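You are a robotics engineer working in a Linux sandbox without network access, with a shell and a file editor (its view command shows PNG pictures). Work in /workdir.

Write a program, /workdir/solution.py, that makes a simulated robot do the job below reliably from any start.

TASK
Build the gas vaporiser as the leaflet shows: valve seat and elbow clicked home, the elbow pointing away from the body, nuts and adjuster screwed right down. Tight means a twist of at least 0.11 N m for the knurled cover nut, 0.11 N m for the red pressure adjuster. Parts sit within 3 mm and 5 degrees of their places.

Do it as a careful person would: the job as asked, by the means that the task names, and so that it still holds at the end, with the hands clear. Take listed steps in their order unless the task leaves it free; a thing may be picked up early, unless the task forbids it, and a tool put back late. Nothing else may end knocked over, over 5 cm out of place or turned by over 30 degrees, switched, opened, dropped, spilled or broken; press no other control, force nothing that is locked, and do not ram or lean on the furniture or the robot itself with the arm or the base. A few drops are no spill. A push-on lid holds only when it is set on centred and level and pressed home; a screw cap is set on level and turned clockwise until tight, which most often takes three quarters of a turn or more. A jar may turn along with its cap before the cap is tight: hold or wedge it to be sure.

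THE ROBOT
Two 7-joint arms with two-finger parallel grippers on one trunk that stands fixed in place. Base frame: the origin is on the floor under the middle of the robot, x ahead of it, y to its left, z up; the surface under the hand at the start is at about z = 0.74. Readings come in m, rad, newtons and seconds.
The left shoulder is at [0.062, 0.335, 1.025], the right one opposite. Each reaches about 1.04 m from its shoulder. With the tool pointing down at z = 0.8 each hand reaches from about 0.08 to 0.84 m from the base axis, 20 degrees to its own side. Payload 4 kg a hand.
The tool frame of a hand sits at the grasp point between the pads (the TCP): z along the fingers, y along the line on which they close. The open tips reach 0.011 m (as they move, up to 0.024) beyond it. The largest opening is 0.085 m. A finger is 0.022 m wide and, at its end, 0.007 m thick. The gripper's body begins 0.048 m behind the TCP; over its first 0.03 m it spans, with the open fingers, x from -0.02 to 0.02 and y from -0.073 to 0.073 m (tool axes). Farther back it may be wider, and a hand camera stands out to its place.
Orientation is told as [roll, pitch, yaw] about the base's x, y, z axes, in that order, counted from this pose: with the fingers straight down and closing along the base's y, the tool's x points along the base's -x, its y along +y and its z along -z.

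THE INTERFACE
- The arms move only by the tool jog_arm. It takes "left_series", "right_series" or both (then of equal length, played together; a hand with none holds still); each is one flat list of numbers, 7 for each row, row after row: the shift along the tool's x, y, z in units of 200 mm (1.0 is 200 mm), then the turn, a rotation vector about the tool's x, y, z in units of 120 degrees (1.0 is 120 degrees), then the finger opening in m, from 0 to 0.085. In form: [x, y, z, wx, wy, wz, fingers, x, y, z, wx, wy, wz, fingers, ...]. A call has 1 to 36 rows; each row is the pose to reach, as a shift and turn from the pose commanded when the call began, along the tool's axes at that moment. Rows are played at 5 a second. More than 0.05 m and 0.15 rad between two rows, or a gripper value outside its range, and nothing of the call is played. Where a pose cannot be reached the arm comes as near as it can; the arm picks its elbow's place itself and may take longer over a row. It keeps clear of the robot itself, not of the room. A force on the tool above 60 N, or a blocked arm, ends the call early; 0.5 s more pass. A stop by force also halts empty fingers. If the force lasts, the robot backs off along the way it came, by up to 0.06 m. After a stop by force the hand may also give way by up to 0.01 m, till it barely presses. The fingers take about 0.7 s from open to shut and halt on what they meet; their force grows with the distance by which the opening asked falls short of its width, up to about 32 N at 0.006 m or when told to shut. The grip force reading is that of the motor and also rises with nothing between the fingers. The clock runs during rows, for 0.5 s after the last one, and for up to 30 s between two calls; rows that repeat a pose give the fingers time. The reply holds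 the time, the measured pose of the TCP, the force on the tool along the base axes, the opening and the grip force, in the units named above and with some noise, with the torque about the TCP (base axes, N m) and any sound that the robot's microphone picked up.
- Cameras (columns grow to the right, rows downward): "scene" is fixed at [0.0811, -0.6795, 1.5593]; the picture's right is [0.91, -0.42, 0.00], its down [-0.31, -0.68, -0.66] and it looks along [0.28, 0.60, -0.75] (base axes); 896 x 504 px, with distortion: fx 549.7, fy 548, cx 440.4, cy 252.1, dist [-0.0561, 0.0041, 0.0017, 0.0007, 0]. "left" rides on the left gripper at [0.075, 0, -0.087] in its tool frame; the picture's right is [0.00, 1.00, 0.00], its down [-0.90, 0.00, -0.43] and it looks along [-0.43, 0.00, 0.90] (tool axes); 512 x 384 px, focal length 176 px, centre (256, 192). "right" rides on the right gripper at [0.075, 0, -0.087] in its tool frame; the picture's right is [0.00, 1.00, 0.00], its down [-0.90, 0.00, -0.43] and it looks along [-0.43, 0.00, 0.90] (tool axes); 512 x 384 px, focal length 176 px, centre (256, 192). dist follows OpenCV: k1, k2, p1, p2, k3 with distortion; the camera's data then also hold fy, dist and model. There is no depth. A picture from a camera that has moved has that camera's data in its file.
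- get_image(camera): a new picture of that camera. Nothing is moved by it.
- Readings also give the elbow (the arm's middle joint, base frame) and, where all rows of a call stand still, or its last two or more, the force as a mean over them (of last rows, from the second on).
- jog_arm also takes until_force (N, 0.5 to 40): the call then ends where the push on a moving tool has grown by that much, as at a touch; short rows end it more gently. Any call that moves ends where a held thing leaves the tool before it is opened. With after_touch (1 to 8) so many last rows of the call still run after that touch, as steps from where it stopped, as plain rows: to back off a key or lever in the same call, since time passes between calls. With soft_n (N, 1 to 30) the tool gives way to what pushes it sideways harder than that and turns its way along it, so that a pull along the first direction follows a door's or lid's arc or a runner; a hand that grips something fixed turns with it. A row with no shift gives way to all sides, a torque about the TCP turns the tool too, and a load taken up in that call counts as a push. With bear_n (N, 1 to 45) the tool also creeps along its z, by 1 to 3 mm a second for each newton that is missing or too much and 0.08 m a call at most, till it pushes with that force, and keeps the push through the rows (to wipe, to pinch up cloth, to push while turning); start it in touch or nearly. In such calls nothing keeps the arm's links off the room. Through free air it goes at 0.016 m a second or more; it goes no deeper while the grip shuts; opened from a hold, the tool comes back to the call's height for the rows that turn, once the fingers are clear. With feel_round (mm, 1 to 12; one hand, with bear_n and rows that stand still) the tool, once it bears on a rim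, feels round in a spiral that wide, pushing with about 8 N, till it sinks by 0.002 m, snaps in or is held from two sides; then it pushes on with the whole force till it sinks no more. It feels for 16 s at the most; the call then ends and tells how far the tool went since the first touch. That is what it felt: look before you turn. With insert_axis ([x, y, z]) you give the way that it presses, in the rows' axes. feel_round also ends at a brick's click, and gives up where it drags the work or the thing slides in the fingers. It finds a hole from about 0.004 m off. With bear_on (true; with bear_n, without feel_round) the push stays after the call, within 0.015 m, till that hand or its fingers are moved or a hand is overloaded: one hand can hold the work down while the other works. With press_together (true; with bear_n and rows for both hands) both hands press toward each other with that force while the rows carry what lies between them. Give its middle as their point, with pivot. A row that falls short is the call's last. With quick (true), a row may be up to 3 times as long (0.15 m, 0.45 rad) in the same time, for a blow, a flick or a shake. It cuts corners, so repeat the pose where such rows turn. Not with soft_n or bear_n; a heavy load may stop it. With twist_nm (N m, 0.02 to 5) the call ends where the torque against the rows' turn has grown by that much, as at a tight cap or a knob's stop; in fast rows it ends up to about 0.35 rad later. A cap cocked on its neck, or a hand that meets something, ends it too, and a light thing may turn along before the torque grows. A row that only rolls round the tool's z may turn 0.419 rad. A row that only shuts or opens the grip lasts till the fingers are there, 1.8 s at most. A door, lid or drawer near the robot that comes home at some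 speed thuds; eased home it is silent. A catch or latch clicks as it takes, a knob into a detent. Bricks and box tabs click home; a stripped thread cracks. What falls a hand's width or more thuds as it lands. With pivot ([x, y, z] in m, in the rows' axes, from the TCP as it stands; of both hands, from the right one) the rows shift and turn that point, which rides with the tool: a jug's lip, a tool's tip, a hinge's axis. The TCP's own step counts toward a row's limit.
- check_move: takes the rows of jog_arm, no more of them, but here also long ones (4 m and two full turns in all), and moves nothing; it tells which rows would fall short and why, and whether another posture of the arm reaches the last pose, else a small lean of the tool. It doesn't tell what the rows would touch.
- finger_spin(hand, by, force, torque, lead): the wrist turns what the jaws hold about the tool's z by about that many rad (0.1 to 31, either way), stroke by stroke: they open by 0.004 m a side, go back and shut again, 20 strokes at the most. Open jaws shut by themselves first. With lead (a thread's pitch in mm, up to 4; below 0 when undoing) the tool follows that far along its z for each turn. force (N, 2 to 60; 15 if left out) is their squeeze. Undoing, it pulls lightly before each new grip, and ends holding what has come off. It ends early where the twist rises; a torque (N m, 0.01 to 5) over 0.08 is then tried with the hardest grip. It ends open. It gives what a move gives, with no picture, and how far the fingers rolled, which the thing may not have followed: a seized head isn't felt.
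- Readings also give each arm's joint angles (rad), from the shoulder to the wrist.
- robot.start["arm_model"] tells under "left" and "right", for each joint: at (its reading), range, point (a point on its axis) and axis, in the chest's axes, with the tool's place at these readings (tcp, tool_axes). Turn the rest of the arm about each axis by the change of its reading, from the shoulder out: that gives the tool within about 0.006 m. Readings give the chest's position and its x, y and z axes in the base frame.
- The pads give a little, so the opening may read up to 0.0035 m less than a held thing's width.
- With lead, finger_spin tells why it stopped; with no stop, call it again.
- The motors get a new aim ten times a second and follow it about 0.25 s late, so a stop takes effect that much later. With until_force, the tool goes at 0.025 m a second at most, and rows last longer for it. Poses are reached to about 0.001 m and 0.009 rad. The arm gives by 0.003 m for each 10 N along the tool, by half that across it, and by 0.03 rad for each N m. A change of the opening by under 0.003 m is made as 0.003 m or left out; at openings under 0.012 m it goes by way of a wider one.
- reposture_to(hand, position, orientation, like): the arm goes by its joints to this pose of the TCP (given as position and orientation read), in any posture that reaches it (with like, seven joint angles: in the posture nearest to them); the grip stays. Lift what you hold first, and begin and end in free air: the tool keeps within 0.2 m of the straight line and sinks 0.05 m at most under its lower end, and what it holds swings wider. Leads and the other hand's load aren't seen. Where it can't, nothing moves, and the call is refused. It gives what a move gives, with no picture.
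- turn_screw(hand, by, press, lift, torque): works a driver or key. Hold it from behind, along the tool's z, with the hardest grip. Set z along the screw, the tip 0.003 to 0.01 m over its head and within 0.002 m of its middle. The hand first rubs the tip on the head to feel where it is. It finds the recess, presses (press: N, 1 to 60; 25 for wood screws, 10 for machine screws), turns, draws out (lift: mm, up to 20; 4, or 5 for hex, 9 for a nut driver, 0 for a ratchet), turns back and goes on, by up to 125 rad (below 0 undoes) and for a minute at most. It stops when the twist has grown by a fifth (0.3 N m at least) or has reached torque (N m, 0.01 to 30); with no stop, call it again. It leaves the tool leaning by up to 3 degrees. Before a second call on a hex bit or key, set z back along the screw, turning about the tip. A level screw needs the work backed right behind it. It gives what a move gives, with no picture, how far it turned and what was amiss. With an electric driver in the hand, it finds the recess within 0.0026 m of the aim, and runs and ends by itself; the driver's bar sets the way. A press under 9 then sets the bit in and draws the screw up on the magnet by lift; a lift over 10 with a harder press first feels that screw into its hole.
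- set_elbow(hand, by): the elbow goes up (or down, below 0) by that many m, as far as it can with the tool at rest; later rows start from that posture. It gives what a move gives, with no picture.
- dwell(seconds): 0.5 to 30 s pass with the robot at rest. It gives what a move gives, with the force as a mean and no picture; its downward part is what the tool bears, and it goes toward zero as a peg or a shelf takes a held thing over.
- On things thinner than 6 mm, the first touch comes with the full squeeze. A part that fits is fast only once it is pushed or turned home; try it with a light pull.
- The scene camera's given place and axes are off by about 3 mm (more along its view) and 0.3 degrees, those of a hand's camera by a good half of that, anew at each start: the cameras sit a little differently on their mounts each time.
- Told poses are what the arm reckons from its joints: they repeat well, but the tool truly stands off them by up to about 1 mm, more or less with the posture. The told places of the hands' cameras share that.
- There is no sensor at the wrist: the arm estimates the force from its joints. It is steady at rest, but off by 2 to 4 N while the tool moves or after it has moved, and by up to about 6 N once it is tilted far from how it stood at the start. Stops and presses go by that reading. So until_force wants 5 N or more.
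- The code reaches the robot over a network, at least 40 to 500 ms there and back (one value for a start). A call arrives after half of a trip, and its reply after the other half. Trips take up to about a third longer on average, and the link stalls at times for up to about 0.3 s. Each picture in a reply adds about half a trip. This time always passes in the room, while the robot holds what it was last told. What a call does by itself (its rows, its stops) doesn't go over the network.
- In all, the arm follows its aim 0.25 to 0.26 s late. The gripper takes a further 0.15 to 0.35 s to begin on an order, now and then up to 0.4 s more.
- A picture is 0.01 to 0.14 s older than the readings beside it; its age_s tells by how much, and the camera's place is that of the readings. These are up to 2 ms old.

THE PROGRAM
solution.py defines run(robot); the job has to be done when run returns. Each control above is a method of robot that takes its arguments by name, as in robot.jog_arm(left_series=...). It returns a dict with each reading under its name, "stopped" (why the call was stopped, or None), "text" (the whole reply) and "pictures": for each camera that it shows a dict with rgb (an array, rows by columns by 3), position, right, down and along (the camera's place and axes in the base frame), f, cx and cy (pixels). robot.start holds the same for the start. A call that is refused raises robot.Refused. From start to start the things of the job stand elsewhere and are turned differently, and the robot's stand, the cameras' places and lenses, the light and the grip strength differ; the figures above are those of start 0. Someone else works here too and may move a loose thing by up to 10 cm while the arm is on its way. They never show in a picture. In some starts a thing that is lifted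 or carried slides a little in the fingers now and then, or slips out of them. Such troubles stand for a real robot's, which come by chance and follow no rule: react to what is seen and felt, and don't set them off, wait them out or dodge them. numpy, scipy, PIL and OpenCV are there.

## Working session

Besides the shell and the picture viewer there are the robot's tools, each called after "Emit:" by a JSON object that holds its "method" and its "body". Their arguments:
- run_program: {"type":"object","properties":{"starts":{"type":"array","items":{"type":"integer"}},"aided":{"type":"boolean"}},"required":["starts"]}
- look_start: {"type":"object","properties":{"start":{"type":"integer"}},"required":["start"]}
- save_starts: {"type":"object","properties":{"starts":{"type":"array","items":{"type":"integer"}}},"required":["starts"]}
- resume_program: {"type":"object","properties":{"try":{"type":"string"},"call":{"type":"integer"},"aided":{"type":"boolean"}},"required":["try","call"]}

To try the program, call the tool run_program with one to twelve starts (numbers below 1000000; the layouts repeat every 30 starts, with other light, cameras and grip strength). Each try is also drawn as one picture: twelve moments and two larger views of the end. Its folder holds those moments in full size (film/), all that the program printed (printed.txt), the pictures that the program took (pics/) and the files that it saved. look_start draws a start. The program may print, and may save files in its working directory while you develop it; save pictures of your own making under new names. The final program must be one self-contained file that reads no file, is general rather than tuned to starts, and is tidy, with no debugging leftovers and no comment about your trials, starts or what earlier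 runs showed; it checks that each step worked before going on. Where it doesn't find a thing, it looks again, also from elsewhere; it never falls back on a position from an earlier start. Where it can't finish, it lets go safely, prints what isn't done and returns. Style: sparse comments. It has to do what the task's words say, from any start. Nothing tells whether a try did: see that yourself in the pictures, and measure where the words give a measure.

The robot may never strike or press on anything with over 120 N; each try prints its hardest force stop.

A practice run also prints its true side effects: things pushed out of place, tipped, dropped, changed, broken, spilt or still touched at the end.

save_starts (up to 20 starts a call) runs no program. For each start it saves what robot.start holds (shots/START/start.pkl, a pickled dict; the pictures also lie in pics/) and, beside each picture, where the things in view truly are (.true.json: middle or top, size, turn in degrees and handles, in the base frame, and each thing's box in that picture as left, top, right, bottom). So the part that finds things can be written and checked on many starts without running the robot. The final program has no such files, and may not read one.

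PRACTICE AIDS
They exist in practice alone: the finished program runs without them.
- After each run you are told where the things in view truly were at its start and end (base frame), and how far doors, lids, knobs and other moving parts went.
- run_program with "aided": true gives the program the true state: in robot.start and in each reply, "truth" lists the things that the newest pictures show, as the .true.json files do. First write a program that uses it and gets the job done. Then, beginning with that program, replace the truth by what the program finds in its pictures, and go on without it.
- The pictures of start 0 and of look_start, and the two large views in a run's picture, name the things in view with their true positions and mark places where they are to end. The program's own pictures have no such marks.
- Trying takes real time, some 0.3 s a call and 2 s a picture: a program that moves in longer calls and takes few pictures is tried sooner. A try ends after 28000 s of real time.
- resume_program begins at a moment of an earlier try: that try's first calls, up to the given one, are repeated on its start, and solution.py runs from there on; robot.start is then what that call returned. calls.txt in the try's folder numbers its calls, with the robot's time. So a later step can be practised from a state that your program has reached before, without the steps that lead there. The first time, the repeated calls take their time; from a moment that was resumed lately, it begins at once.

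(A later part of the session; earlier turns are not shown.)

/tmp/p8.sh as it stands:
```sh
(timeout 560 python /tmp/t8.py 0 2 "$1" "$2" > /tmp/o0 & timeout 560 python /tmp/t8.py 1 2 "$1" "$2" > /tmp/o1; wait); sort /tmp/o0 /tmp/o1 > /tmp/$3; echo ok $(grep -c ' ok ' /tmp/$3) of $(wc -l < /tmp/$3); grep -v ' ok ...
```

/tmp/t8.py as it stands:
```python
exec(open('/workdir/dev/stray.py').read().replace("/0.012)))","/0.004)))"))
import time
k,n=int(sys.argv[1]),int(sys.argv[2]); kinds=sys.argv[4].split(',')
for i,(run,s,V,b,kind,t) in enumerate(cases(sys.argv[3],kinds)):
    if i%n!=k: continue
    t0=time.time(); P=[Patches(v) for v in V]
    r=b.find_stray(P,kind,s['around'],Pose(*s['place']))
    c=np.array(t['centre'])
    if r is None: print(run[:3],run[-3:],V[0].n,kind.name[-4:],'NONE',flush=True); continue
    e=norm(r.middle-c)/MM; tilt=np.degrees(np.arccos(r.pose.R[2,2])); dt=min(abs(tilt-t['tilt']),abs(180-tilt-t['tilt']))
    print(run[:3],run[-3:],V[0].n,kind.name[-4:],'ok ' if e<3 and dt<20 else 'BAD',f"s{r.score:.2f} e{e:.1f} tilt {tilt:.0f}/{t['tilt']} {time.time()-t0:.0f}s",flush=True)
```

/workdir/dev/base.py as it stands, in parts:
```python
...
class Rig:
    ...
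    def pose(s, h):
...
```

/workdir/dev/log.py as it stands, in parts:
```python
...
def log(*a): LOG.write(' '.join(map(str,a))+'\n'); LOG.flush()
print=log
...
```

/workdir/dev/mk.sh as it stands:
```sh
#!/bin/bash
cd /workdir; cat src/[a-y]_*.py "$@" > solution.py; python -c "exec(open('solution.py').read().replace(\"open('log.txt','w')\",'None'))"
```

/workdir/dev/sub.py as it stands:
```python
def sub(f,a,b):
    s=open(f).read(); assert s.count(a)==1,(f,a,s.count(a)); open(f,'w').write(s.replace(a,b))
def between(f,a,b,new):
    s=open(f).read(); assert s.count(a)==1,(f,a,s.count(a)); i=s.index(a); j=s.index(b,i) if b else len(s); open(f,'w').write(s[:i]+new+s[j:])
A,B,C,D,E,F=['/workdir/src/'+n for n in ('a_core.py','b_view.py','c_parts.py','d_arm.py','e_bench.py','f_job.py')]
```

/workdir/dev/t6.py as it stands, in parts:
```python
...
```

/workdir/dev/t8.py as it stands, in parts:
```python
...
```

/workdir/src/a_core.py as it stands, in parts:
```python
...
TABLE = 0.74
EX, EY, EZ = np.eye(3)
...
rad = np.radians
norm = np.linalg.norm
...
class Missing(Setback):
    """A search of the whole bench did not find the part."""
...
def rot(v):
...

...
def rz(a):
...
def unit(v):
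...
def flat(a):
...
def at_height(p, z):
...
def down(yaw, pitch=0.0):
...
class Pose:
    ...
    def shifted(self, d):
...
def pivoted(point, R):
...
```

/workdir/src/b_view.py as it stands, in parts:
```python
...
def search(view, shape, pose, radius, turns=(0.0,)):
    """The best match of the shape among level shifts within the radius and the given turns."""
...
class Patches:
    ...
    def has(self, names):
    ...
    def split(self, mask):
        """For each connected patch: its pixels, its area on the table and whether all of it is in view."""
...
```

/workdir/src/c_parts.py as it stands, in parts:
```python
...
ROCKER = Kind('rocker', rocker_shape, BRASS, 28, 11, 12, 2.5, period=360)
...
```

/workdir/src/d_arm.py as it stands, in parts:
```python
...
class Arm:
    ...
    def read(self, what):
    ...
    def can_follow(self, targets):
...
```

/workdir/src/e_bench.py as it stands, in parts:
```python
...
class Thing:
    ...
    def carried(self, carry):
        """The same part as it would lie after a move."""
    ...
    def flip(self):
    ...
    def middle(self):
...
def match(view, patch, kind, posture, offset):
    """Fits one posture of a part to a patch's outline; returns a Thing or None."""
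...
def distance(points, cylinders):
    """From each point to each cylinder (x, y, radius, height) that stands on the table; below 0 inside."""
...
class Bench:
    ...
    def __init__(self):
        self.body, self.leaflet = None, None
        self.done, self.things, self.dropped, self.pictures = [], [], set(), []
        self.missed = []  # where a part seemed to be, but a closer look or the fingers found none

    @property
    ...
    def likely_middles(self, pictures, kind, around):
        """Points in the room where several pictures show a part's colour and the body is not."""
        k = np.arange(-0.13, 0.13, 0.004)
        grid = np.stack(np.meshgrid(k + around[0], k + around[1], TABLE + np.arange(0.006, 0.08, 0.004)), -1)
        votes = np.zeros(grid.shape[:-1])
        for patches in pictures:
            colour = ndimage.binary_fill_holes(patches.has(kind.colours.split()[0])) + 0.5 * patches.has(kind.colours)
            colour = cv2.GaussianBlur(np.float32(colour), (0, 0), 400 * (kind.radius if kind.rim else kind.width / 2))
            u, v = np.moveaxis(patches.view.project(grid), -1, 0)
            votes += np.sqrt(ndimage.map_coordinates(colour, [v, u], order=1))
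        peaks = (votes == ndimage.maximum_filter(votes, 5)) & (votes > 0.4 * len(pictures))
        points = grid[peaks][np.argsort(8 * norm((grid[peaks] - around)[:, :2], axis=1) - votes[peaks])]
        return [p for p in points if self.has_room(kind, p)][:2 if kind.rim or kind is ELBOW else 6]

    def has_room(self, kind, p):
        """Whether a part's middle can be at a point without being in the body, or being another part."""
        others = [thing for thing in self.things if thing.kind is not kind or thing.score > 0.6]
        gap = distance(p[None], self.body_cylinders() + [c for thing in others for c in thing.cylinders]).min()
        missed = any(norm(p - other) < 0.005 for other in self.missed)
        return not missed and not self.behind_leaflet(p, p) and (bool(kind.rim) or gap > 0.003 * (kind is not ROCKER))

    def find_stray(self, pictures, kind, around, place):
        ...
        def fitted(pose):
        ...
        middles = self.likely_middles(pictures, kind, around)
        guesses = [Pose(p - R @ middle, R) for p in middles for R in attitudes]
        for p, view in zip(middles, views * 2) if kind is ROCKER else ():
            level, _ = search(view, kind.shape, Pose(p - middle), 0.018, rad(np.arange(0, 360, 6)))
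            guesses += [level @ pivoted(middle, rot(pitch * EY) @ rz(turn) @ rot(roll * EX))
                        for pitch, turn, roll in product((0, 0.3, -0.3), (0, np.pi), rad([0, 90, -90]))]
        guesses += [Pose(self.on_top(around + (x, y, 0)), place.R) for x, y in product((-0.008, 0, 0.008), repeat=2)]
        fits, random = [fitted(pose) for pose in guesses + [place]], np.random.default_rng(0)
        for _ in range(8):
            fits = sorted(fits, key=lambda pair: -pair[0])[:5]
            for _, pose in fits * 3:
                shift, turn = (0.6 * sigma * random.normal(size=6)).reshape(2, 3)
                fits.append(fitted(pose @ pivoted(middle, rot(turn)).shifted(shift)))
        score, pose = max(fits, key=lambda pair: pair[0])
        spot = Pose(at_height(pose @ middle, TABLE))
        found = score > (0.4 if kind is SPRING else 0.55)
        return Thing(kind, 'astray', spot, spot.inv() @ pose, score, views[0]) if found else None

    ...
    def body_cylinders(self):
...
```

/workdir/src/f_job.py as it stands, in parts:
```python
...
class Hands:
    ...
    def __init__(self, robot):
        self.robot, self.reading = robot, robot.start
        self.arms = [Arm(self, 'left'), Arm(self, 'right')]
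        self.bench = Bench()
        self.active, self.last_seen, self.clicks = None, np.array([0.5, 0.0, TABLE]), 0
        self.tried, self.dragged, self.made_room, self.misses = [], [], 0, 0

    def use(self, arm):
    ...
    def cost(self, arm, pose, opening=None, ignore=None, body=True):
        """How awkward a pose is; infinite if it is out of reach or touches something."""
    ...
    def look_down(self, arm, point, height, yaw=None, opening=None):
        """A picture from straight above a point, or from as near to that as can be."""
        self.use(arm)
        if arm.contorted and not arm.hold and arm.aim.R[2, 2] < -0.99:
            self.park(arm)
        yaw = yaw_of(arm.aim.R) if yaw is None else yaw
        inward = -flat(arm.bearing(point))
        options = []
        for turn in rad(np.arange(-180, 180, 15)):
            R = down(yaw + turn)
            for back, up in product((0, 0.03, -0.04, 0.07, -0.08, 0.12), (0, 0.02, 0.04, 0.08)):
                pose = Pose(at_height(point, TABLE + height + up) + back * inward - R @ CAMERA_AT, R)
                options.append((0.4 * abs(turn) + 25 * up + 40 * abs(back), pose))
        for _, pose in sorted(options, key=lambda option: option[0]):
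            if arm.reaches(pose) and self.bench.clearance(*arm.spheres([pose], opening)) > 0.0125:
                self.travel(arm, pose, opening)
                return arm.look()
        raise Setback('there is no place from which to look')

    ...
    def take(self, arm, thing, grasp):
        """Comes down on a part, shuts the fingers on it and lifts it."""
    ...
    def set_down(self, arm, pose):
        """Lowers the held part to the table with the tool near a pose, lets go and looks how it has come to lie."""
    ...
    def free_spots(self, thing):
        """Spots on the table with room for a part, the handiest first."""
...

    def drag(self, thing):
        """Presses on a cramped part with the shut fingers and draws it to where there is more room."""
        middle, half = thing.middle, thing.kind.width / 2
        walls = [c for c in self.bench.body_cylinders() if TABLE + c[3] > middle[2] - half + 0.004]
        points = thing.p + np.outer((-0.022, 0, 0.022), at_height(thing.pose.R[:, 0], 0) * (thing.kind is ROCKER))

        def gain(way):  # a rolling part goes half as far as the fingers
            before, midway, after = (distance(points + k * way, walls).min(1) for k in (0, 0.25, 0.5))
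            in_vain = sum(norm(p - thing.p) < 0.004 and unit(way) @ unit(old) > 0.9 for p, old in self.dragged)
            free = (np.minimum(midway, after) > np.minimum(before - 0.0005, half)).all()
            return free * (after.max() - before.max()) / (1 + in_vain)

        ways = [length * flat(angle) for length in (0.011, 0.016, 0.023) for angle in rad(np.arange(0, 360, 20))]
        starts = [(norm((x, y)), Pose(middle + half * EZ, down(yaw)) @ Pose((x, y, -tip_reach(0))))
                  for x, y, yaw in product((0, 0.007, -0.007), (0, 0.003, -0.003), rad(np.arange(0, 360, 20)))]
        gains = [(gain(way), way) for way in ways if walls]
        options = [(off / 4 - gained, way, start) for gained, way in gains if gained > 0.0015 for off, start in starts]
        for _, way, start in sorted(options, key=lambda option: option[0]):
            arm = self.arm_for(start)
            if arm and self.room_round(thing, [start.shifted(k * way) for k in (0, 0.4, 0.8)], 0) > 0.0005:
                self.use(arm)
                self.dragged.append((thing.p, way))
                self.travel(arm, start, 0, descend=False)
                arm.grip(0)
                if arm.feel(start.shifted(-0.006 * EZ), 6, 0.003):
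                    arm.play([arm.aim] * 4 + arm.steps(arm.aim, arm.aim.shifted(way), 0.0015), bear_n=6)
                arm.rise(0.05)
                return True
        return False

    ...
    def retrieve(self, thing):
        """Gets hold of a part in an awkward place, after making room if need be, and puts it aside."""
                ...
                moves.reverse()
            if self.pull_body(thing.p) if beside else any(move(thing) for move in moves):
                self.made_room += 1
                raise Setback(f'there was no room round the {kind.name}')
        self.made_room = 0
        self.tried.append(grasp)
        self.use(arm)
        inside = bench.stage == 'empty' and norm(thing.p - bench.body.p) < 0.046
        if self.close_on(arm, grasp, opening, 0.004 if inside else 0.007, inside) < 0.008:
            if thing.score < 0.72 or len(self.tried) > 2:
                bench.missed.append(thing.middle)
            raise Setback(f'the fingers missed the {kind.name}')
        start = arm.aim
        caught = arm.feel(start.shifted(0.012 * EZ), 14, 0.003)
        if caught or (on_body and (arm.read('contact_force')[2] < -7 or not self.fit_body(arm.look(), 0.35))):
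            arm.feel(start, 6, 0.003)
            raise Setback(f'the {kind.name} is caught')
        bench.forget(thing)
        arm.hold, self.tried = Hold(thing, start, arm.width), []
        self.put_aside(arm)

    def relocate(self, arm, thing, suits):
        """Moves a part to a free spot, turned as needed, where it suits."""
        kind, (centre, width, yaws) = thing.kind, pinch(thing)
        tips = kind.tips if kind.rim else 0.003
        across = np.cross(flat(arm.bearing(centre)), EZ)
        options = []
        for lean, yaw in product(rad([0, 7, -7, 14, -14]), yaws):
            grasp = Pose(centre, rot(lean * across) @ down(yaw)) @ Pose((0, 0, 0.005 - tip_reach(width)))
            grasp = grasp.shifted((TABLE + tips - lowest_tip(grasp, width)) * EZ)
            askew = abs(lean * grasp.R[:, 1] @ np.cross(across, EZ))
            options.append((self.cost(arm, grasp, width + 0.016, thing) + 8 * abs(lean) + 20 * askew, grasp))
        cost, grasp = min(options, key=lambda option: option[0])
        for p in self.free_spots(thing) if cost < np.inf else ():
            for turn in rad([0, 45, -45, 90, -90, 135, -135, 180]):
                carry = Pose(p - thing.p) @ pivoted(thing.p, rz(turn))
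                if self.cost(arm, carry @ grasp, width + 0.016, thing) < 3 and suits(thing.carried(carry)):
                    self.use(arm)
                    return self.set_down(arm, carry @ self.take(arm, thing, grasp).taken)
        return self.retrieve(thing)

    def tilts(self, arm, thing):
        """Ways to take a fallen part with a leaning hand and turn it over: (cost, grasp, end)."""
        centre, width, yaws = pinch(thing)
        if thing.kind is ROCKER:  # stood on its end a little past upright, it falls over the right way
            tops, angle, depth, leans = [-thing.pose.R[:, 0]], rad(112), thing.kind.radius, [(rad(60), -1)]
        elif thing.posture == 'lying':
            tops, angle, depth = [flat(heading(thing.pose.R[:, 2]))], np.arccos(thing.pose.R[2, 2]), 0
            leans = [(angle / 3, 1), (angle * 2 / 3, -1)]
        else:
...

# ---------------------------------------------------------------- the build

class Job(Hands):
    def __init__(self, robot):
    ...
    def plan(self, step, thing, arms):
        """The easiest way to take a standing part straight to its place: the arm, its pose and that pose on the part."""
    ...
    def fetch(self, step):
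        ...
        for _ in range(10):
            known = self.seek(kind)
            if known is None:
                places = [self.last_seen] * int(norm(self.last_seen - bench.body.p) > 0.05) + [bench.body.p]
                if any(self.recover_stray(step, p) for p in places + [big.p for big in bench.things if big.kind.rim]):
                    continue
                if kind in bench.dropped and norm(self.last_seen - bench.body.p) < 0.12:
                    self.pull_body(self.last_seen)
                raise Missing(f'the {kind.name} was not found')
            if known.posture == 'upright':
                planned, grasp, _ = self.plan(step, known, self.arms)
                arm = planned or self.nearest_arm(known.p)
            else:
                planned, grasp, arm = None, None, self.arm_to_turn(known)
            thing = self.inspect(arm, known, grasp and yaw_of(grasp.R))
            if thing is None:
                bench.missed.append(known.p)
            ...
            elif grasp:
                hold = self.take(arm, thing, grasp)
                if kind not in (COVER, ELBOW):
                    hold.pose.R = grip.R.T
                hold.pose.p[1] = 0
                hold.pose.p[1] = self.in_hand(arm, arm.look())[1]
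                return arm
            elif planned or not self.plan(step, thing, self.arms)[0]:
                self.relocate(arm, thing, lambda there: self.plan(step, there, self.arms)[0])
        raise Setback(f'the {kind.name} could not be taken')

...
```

View /workdir/v/a.png

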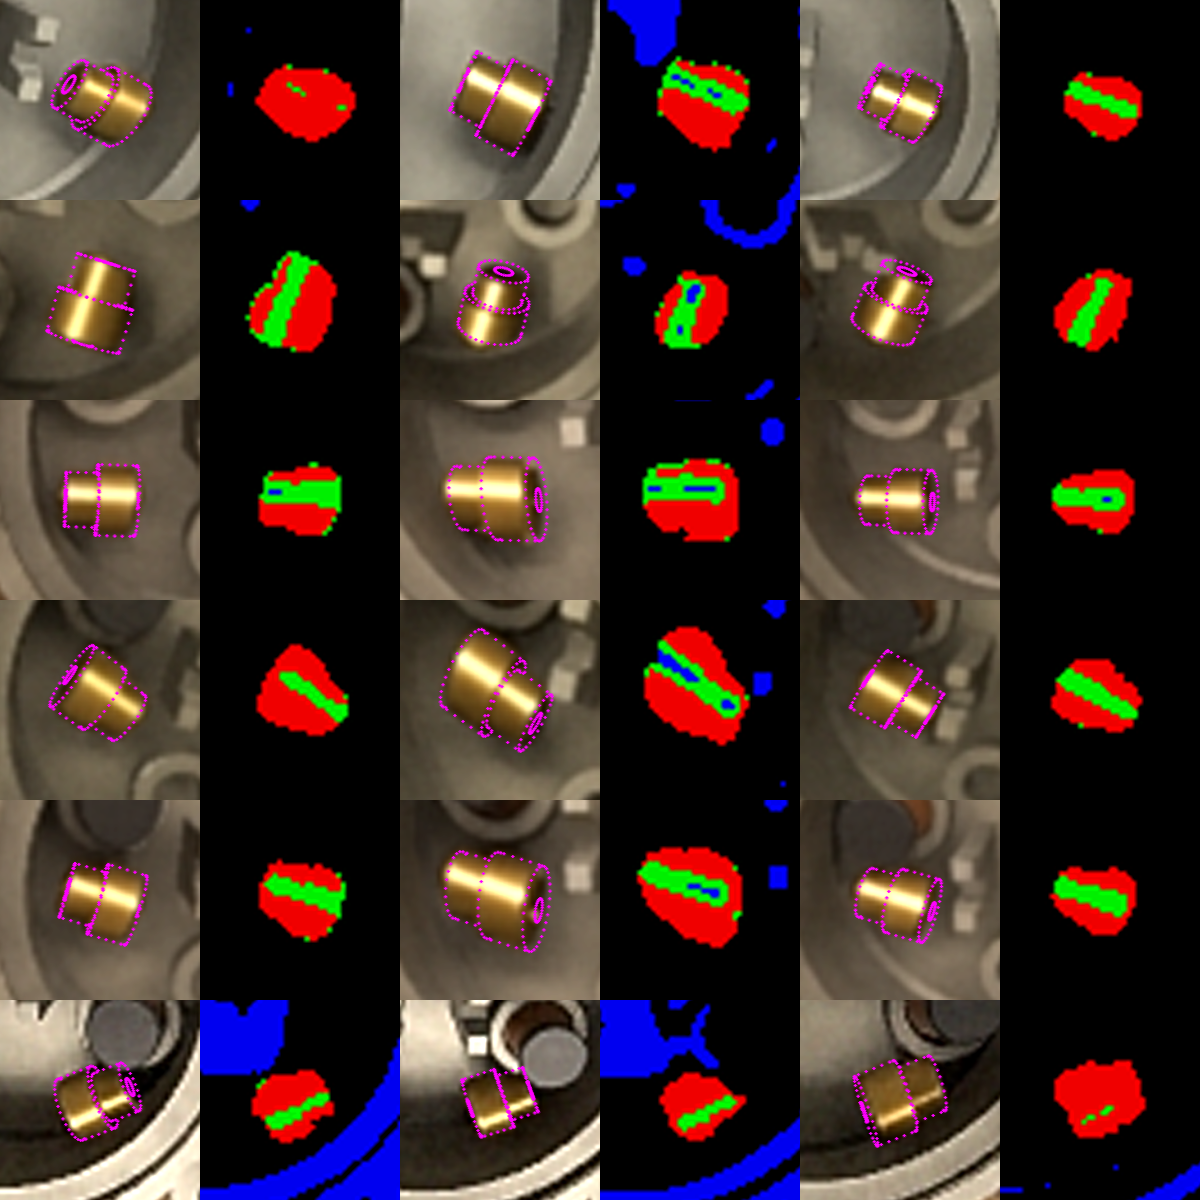

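```bash
cd /workdir; python - <<'EOF'
exec(open('dev/sub.py').read())
sub(E,"""            colour = ndimage.binary_fill_holes(patches.has(kind.colours.split()[0])) + 0.5 * patches.has(kind.colours)
""","""            main, some = patches.has(kind.colours.split()[0]), patches.has(kind.colours)
            main |= ndimage.binary_closing(main, np.ones((9, 9))) & some  # across a glint
            colour = ndimage.binary_fill_holes(main) + 0.5 * some
""")
sub(E,"""        for _ in range(8):
            fits = sorted(fits, key=lambda pair: -pair[0])[:5]
""","""        for rounds in range(8):
            fits = sorted(fits, key=lambda pair: -pair[0])[:5]
            if solid and rounds % 3 == 0:
                centre = fits[0][1] @ middle
                lying = [rz(yaw) @ rot(np.pi / 2 * EY) for yaw in rad(np.arange(5 * rounds / 3, 360, 15))]
                fits += [fitted(Pose(centre - R @ middle, R)) for R in lying + [np.eye(3), kind.flip.R]]
                fits = sorted(fits, key=lambda pair: -pair[0])[:5]
""")
EOF
time bash /tmp/p8.sh '03[78]*' 'valve seat' new.txt
```

```text
ok 32 of 32
real	4m43.540s
user	9m6.418s
sys	0m1.506s
```

```bash
cd /workdir; (bash /tmp/p8.sh '03[678]*' 'filter' newf.txt > /tmp/newf.out 2>&1 &) ; cat > /tmp/bl3.py <<'EOF'
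import re,glob,numpy as np,sys
def tip_reach(width): return np.sqrt(0.0575 ** 2 - (width / 2 - 0.0055) ** 2) - 0.0334
pos=lambda t:np.array(re.search(r'\[([-\d.]+), ?([-\d.]+), ?([\d.]+)\]',t).groups(),float)*1000-(0,0,740)
for r in sorted(glob.glob('/workdir/runs/'+sys.argv[1]+'*')):
    L=open(r+'/log.txt').read().split('\n'); T=open(r+'/trace.txt').read().split('\n')
    t0=0
    for i,l in enumerate(L):
        m=re.match(r'== ([\d.]+)',l)
        if m: t0=float(m.group(1))
        if 'NOTE grip' in l:
            nxt=[x for x in L[i+1:i+9] if re.search('Trying|set_down',x)]
            if not nxt or 'no room' in nxt[0] or any('lift_filter True' in x for x in L[i+1:i+6]): continue
            g=re.search(r'gap (\S+) open (\S+) at \((.*?)\)',l); z=float(g.group(3).split()[2]); w=float(g.group(2))
            if float(g.group(1))>10: continue
            for k,t in enumerate(T):
                p=t.split()
                if len(p)>2 and float(p[1])>t0 and "'until_force': 8" in t:
                    if 'feel_round' in T[k+1]:
                        tr=1000*tip_reach(w/1000)
                        print(r[-3:],p[2][:4],f'gap {g.group(1)} plan {z-tr:.0f} got {pos(t)[2]-tr:.0f} then {pos(T[k+1])[2]-tr:.0f} moved {np.linalg.norm((pos(T[k+1])-pos(t))[:2]):.0f}',nxt[0].replace('Trying again: ','')[:12],T[k+1].split('|')[1][:60])
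                    break
EOF
python /tmp/bl3.py 038
```

```text
167 rock gap -3.7 plan 10 got 34 then 35 moved 3 a finger cam  the left tool went since the first touch: [0.0008, -0.0022,
167 rock gap -4.6 plan 13 got 44 then 38 moved 5 a finger cam  the left tool went since the first touch: [-0.0048, -0.0006
167 rock gap -4.6 plan 12 got 44 then 37 moved 10 a finger cam  the right tool went since the first touch: [-0.0071, 0.0073
167 rock gap -5.4 plan 13 got 42 then 22 moved 3 a finger cam  the right tool went since the first touch: [-0.0029, 0.0009
167 rock gap -4.6 plan 15 got 39 then 38 moved 3 a finger cam  the right tool went since the first touch: [0.0003, -0.003,
167 rock gap 1.4 plan 16 got 20 then 17 moved 2 the fingers   the left tool went since the first touch: [-0.0005, -0.0022
167 rock gap -2.6 plan 10 got 35 then 34 moved 3 a finger cam  the left tool went since the first touch: [-0.0017, 0.003, 
167 rock gap -3.5 plan 13 got 40 then 35 moved 4 a finger cam  the left tool went since the first touch: [0.0013, -0.0028,
167 rock gap -5.3 plan 11 got 44 then 38 moved 4 a finger cam  the left tool went since the first touch: [-0.004, -0.0009,
167 rock gap -3.5 plan 9 got 35 then 34 moved 7 a finger cam  the left tool went since the first touch: [-0.001, 0.0068, 
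169 rock gap -3.2 plan 11 got 39 then 36 moved 3 a finger cam  the right tool went since the first touch: [0.0019, 0.0016,
169 rock gap -5.1 plan 10 got 45 then 39 moved 6 a finger cam  the right tool went since the first touch: [-0.0025, 0.0063
169 rock gap -4.5 plan 10 got 45 then 39 moved 6 a finger cam  the right tool went since the first touch: [0.0027, -0.0057
169 rock gap 0.6 plan 11 got 22 then 21 moved 3 a finger cam  the right tool went since the first touch: [0.0012, 0.0006,
169 rock gap -1.9 plan 11 got 39 then 35 moved 5 a finger cam  the right tool went since the first touch: [-0.0058, -0.001
169 rock gap -5.2 plan 9 got 43 then 37 moved 6 a finger cam  the right tool went since the first touch: [-0.0054, 0.0031
169 rock gap -5.0 plan 10 got 45 then 44 moved 7 a finger cam  the right tool went since the first touch: [-0.0038, 0.0057
169 rock gap -2.9 plan 12 got 36 then 35 moved 1 a finger cam  the right tool went since the first touch: [-0.0005, -0.001
169 rock gap -2.2 plan 12 got 40 then 35 moved 7 a finger cam  the right tool went since the first touch: [-0.0035, 0.006,
169 rock gap -2.0 plan 12 got 36 then 31 moved 4 a finger cam  the right tool went since the first touch: [0.0031, 0.0017,
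172 filt gap 0.5 plan 16 got 35 then 15 moved 6   set_down  the right tool went since the first touch: [-0.0014, -0.006
172 filt gap -3.3 plan 11 got 39 then 18 moved 4 a finger cam  the right tool went since the first touch: [-0.0034, -0.002
174 filt gap -4.1 plan 14 got 40 then 39 moved 6 a finger cam  the left tool went since the first touch: [0.0061, 0.0002, 
176 filt gap -3.3 plan 21 got 35 then 34 moved 2 a finger cam  the left tool went since the first touch: [-0.0005, -0.0017
176 filt gap -4.3 plan 20 got 39 then 36 moved 5 a finger cam  the left tool went since the first touch: [-0.0053, -0.0005
176 filt gap -4.0 plan 21 got 39 then 35 moved 7 a finger cam  the left tool went since the first touch: [-0.0071, 0.0, -0
176 filt gap -4.6 plan 20 got 39 then 38 moved 4 a finger cam  the left tool went since the first touch: [0.0024, 0.0023, 
176 filt gap -4.5 plan 20 got 44 then 39 moved 3 a finger cam  the left tool went since the first touch: [-0.0002, 0.0031,
176 filt gap -3.0 plan 20 got 35 then 35 moved 3 a finger cam  the left tool went since the first touch: [0.0009, 0.0021, 
176 filt gap -4.6 plan 20 got 39 then 35 moved 7 a finger cam  the left tool went since the first touch: [-0.0059, -0.0045
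```

```bash
cd /workdir; python - <<'EOF'
exec(open('dev/sub.py').read())
between(F,"    def drag(","        for _, way, start in sorted(options",'''    def drag(self, thing):
        """Presses on a cramped part, or on one end of it, with the shut fingers and draws it to where there is room."""
        half = thing.kind.width / 2
        walls = [c for c in self.bench.body_cylinders() if TABLE + c[3] > thing.middle[2] - half + 0.004]
        points = [thing.middle + x * thing.pose.R[:, 0] for x in ((-0.018, 0.018) if thing.kind is ROCKER else (0,))]

        def room(p):
            return distance(at_height(p, TABLE), walls).min()

        def gain(p, way):  # a rolling part goes half as far as the fingers
            in_vain = sum(norm(at - thing.p) < 0.004 and unit(way) @ unit(old) > 0.9 for at, old in self.dragged)
            free = room(p + way / 4) > min(room(p) - 0.0005, half)
            return free * (room(p + way / 2) - max(map(room, points))) / (1 + in_vain)

        ways = [length * flat(angle) for length in (0.011, 0.016, 0.023) for angle in rad(np.arange(0, 360, 20))]
        gains = [(gain(p, way), p, way) for p, way in product(points, ways) if walls]
        options = [(norm((x, y)) / 4 - gained, way, Pose(p + half * EZ, down(yaw)) @ Pose((x, y, -tip_reach(0))))
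                   for gained, p, way in gains if gained > 0.001
                   for x, y, yaw in product((0, 0.007, -0.007), (0, 0.003, -0.003), rad(np.arange(0, 360, 20)))]
''')
sub(F,"0.004 if inside else 0.007, inside) < 0.008:","0.004 if inside else 0.007, inside and gap > -0.0015) < 0.008:")
sub(F,"""            if thing.score < 0.72 or len(self.tried) > 2:
                bench.missed.append(thing.middle)
""","""            bench.empty_grips.append(thing.middle)
""")
sub(E,"""        self.missed = []  # where a part seemed to be, but a closer look or the fingers found none
""","""        self.missed, self.empty_grips = [], []  # where a part seemed to be, but a closer look or the fingers found none
""")
sub(E,"missed = any(norm(p - other) < 0.005 for other in self.missed)","missed = sum(norm(p - other) < 0.005 for other in self.empty_grips) > 1")
sub(F,"""                raise Missing(""","""                bench.empty_grips.clear()
                raise Missing(""")
between(F,"    def relocate(","        kind, (centre, width, yaws)",'''    def relocate(self, arm, thing, trouble):
        """Moves a part to a free spot, turned as needed, where it gives little trouble, or else the least."""
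''')
between(F,"        for p in self.free_spots(thing) if cost < np.inf else ():","    def tilts(",'''        least, best = np.inf, None
        for p, turn in product(self.free_spots(thing) if cost < np.inf else (), rad([0, 45, -45, 90, -90, 135, -135, 180])):
            carry = Pose(p - thing.p) @ pivoted(thing.p, rz(turn))
            if self.cost(arm, carry @ grasp, width + 0.016, thing) < 4:
                least, best = min((least, best), (trouble(thing.carried(carry)), carry), key=lambda pair: pair[0])
            if least < 2:
                break
        if best is None:
            return self.retrieve(thing)
        self.use(arm)
        return self.set_down(arm, best @ self.take(arm, thing, grasp).taken)

''')
between(F,"        self.use(arm)\n        for _, grasp, end in self.tilts(arm, thing)[:6]:","\n\n# ---------------------------------------------------------------- the build",'''        def trouble(there):
            if any(norm(there.pose.p - old.p) + 0.05 * norm(there.pose.R - old.R) < 0.03 for old in self.awkward):
                return np.inf
            return min((way[0] for either in self.arms for way in self.tilts(either, there)), default=np.inf)

        self.use(arm)
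        for _, grasp, end in self.tilts(arm, thing)[:6]:
            if arm.can_follow([grasp.shifted(0.06 * EZ), grasp, end.shifted(0.05 * EZ), end]):
                self.take(arm, thing, grasp)
                return self.set_down(arm, end)
        self.awkward.append(thing.pose)
        return self.relocate(arm, thing, trouble)
''')
sub(F,"self.relocate(arm, thing, lambda there: self.plan(step, there, self.arms)[0])","self.relocate(arm, thing, lambda there: 0 if self.plan(step, there, self.arms)[0] else np.inf)")
sub(F,"self.tried, self.dragged, self.made_room, self.misses = [], [], 0, 0","self.tried, self.dragged, self.awkward = [], [], []  # grips, drags and places that have not served\n        self.made_room, self.misses = 0, 0")
between(E,"        for rounds in range(8):","            for _, pose in fits * 3:",'''        level = [rz(yaw) @ rot(np.pi / 2 * EY) for yaw in rad(np.arange(0, 360, 5))] + [np.eye(3), kind.flip.R] * 3
        for k in range(8):
            if solid and k % 3 == 0:
                centre = max(fits, key=lambda pair: pair[0])[1] @ middle
                fits += [fitted(Pose(centre - R @ middle, R)) for R in level[k // 3::3]]
            fits = sorted(fits, key=lambda pair: -pair[0])[:5]
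''')
EOF
awk 'length>125 {print FILENAME": "FNR": "length}' src/*.py; bash dev/mk.sh; sed -n '/heights = np.linspace/,/return Thing/p' src/e_bench.py; cat /tmp/newf.out
```

```text
        heights = np.linspace(1, -1, 40) if solid else np.linspace(1, 0.55, 16 if kind is DIAPHRAGM else 9)
        attitudes = [rot(np.arccos(z) * flat(2.4 * i)) @ rz(turn) for i, z in enumerate(heights)
                     for turn in rad(np.arange(0, kind.period or 1, 45))]
        middles = self.likely_middles(pictures, kind, around)
        guesses = [Pose(p - R @ middle, R) for p in middles for R in attitudes]
        for p, view in zip(middles, views * 2) if kind is ROCKER else ():
            level, _ = search(view, kind.shape, Pose(p - middle), 0.018, rad(np.arange(0, 360, 6)))
            guesses += [level @ pivoted(middle, rot(pitch * EY) @ rz(turn) @ rot(roll * EX))
                        for pitch, turn, roll in product((0, 0.3, -0.3), (0, np.pi), rad([0, 90, -90]))]
        guesses += [Pose(self.on_top(around + (x, y, 0)), place.R) for x, y in product((-0.008, 0, 0.008), repeat=2)]
        fits, random = [fitted(pose) for pose in guesses + [place]], np.random.default_rng(0)
        level = [rz(yaw) @ rot(np.pi / 2 * EY) for yaw in rad(np.arange(0, 360, 5))] + [np.eye(3), kind.flip.R] * 3
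        for k in range(8):
            if solid and k % 3 == 0:
                centre = max(fits, key=lambda pair: pair[0])[1] @ middle
                fits += [fitted(Pose(centre - R @ middle, R)) for R in level[k // 3::3]]
            fits = sorted(fits, key=lambda pair: -pair[0])[:5]
            for _, pose in fits * 3:
                shift, turn = (0.6 * sigma * random.normal(size=6)).reshape(2, 3)
                fits.append(fitted(pose @ pivoted(middle, rot(turn)).shifted(shift)))
        score, pose = max(fits, key=lambda pair: pair[0])
        spot = Pose(at_height(pose @ middle, TABLE))
        found = score > (0.4 if kind is SPRING else 0.55)
        return Thing(kind, 'astray', spot, spot.inv() @ pose, score, views[0]) if found else None
```

```bash
cd /workdir && ls && wc -l src/* solution.py && cat /tmp/newf.out; cat /tmp/t5.py; echo ------; cat /tmp/t6.py; ps aux | grep python | head
```

```text
dev
keep
pics
runs
shots
solution.py
src
src_old
start0
v
   115 src/a_core.py
   277 src/b_view.py
   158 src/c_parts.py
   258 src/d_arm.py
   364 src/e_bench.py
   922 src/f_job.py
  2094 solution.py
  4188 total
exec(open('/tmp/t3.py').read().split('for kind,c,Rm,a in cases')[0])
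for kind,c,Rm,a in cases[int(sys.argv[1])::4]:
    b.done=STEPS[:1] if kind is SEAT else STEPS[:2]
    t=mk(kind,c,Rm); b.things=[t]; t0=time.time(); j.dragged=[]
    def use(arm): pass
    def travel(*a,**k): raise Done
    j.use=use; j.travel=travel; out=[]
    for k in range(2):
        try: j.drag(t); out.append('none')
        except Done: out.append((b.body.R.T@j.dragged[-1][1]/MM).round()[:2].tolist())
    print(kind.name[-4:],c,a,out,f'{time.time()-t0:.0f}s',flush=True)
------
exec(open('/workdir/dev/stray.py').read())
import time
class R:
    start=pickle.load(open(sorted(glob.glob('/workdir/shots/*/start.pkl'))[0],'rb')); Refused=Exception
def setup(run,n):
    j=Job(R); v=lv(run,n); b=j.bench=v.b
    b.pictures=[Patches(lv(run,k)) for k in range(1,7)]
    body,done=b.body,b.done; b.body=lv(run,8).b.body; b.done=[]
    for p in b.pictures: b.notice(p)
    b.body,b.done=body,done; b.things=[t for t in b.things if t.kind in b.wanted and t.kind is not ROCKER]
    b.dropped.add(ROCKER); b.notice(Patches(v))
    return j,b
if __name__=='__main__':
    j,b=setup('038_start166',57)
    t=next(t for t in b.things if t.kind is ROCKER); t.flip(); print([(x.kind.name,x.p[:2].round(2).tolist()) for x in b.things])
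    S=list(j.free_spots(t)); print(len(S),[p[:2].round(3).tolist() for p in S])
    for p in S[:40]:
        out=[]
        for arm in j.arms:
            c=[]
            for turn in rad([0,45,-45,90,-90,135,-135,180]):
                w=j.tilts(arm,t.carried(Pose(p-t.p)@pivoted(t.p,rz(turn)))); c.append(w[0][0] if w else 99)
            out.append(round(min(c),1))
        print(p[:2].round(3),out)
agent    16083  0.0  0.0   7696  3200 ?        S    13:27   0:00 timeout 560 python /tmp/t8.py 0 2 03[678]* filter
agent    16084  0.0  0.0   7696  3308 ?        S    13:27   0:00 timeout 560 python /tmp/t8.py 1 2 03[678]* filter
agent    16136  0.0  0.0   4320  2640 ?        S    13:30   0:00 grep python
```

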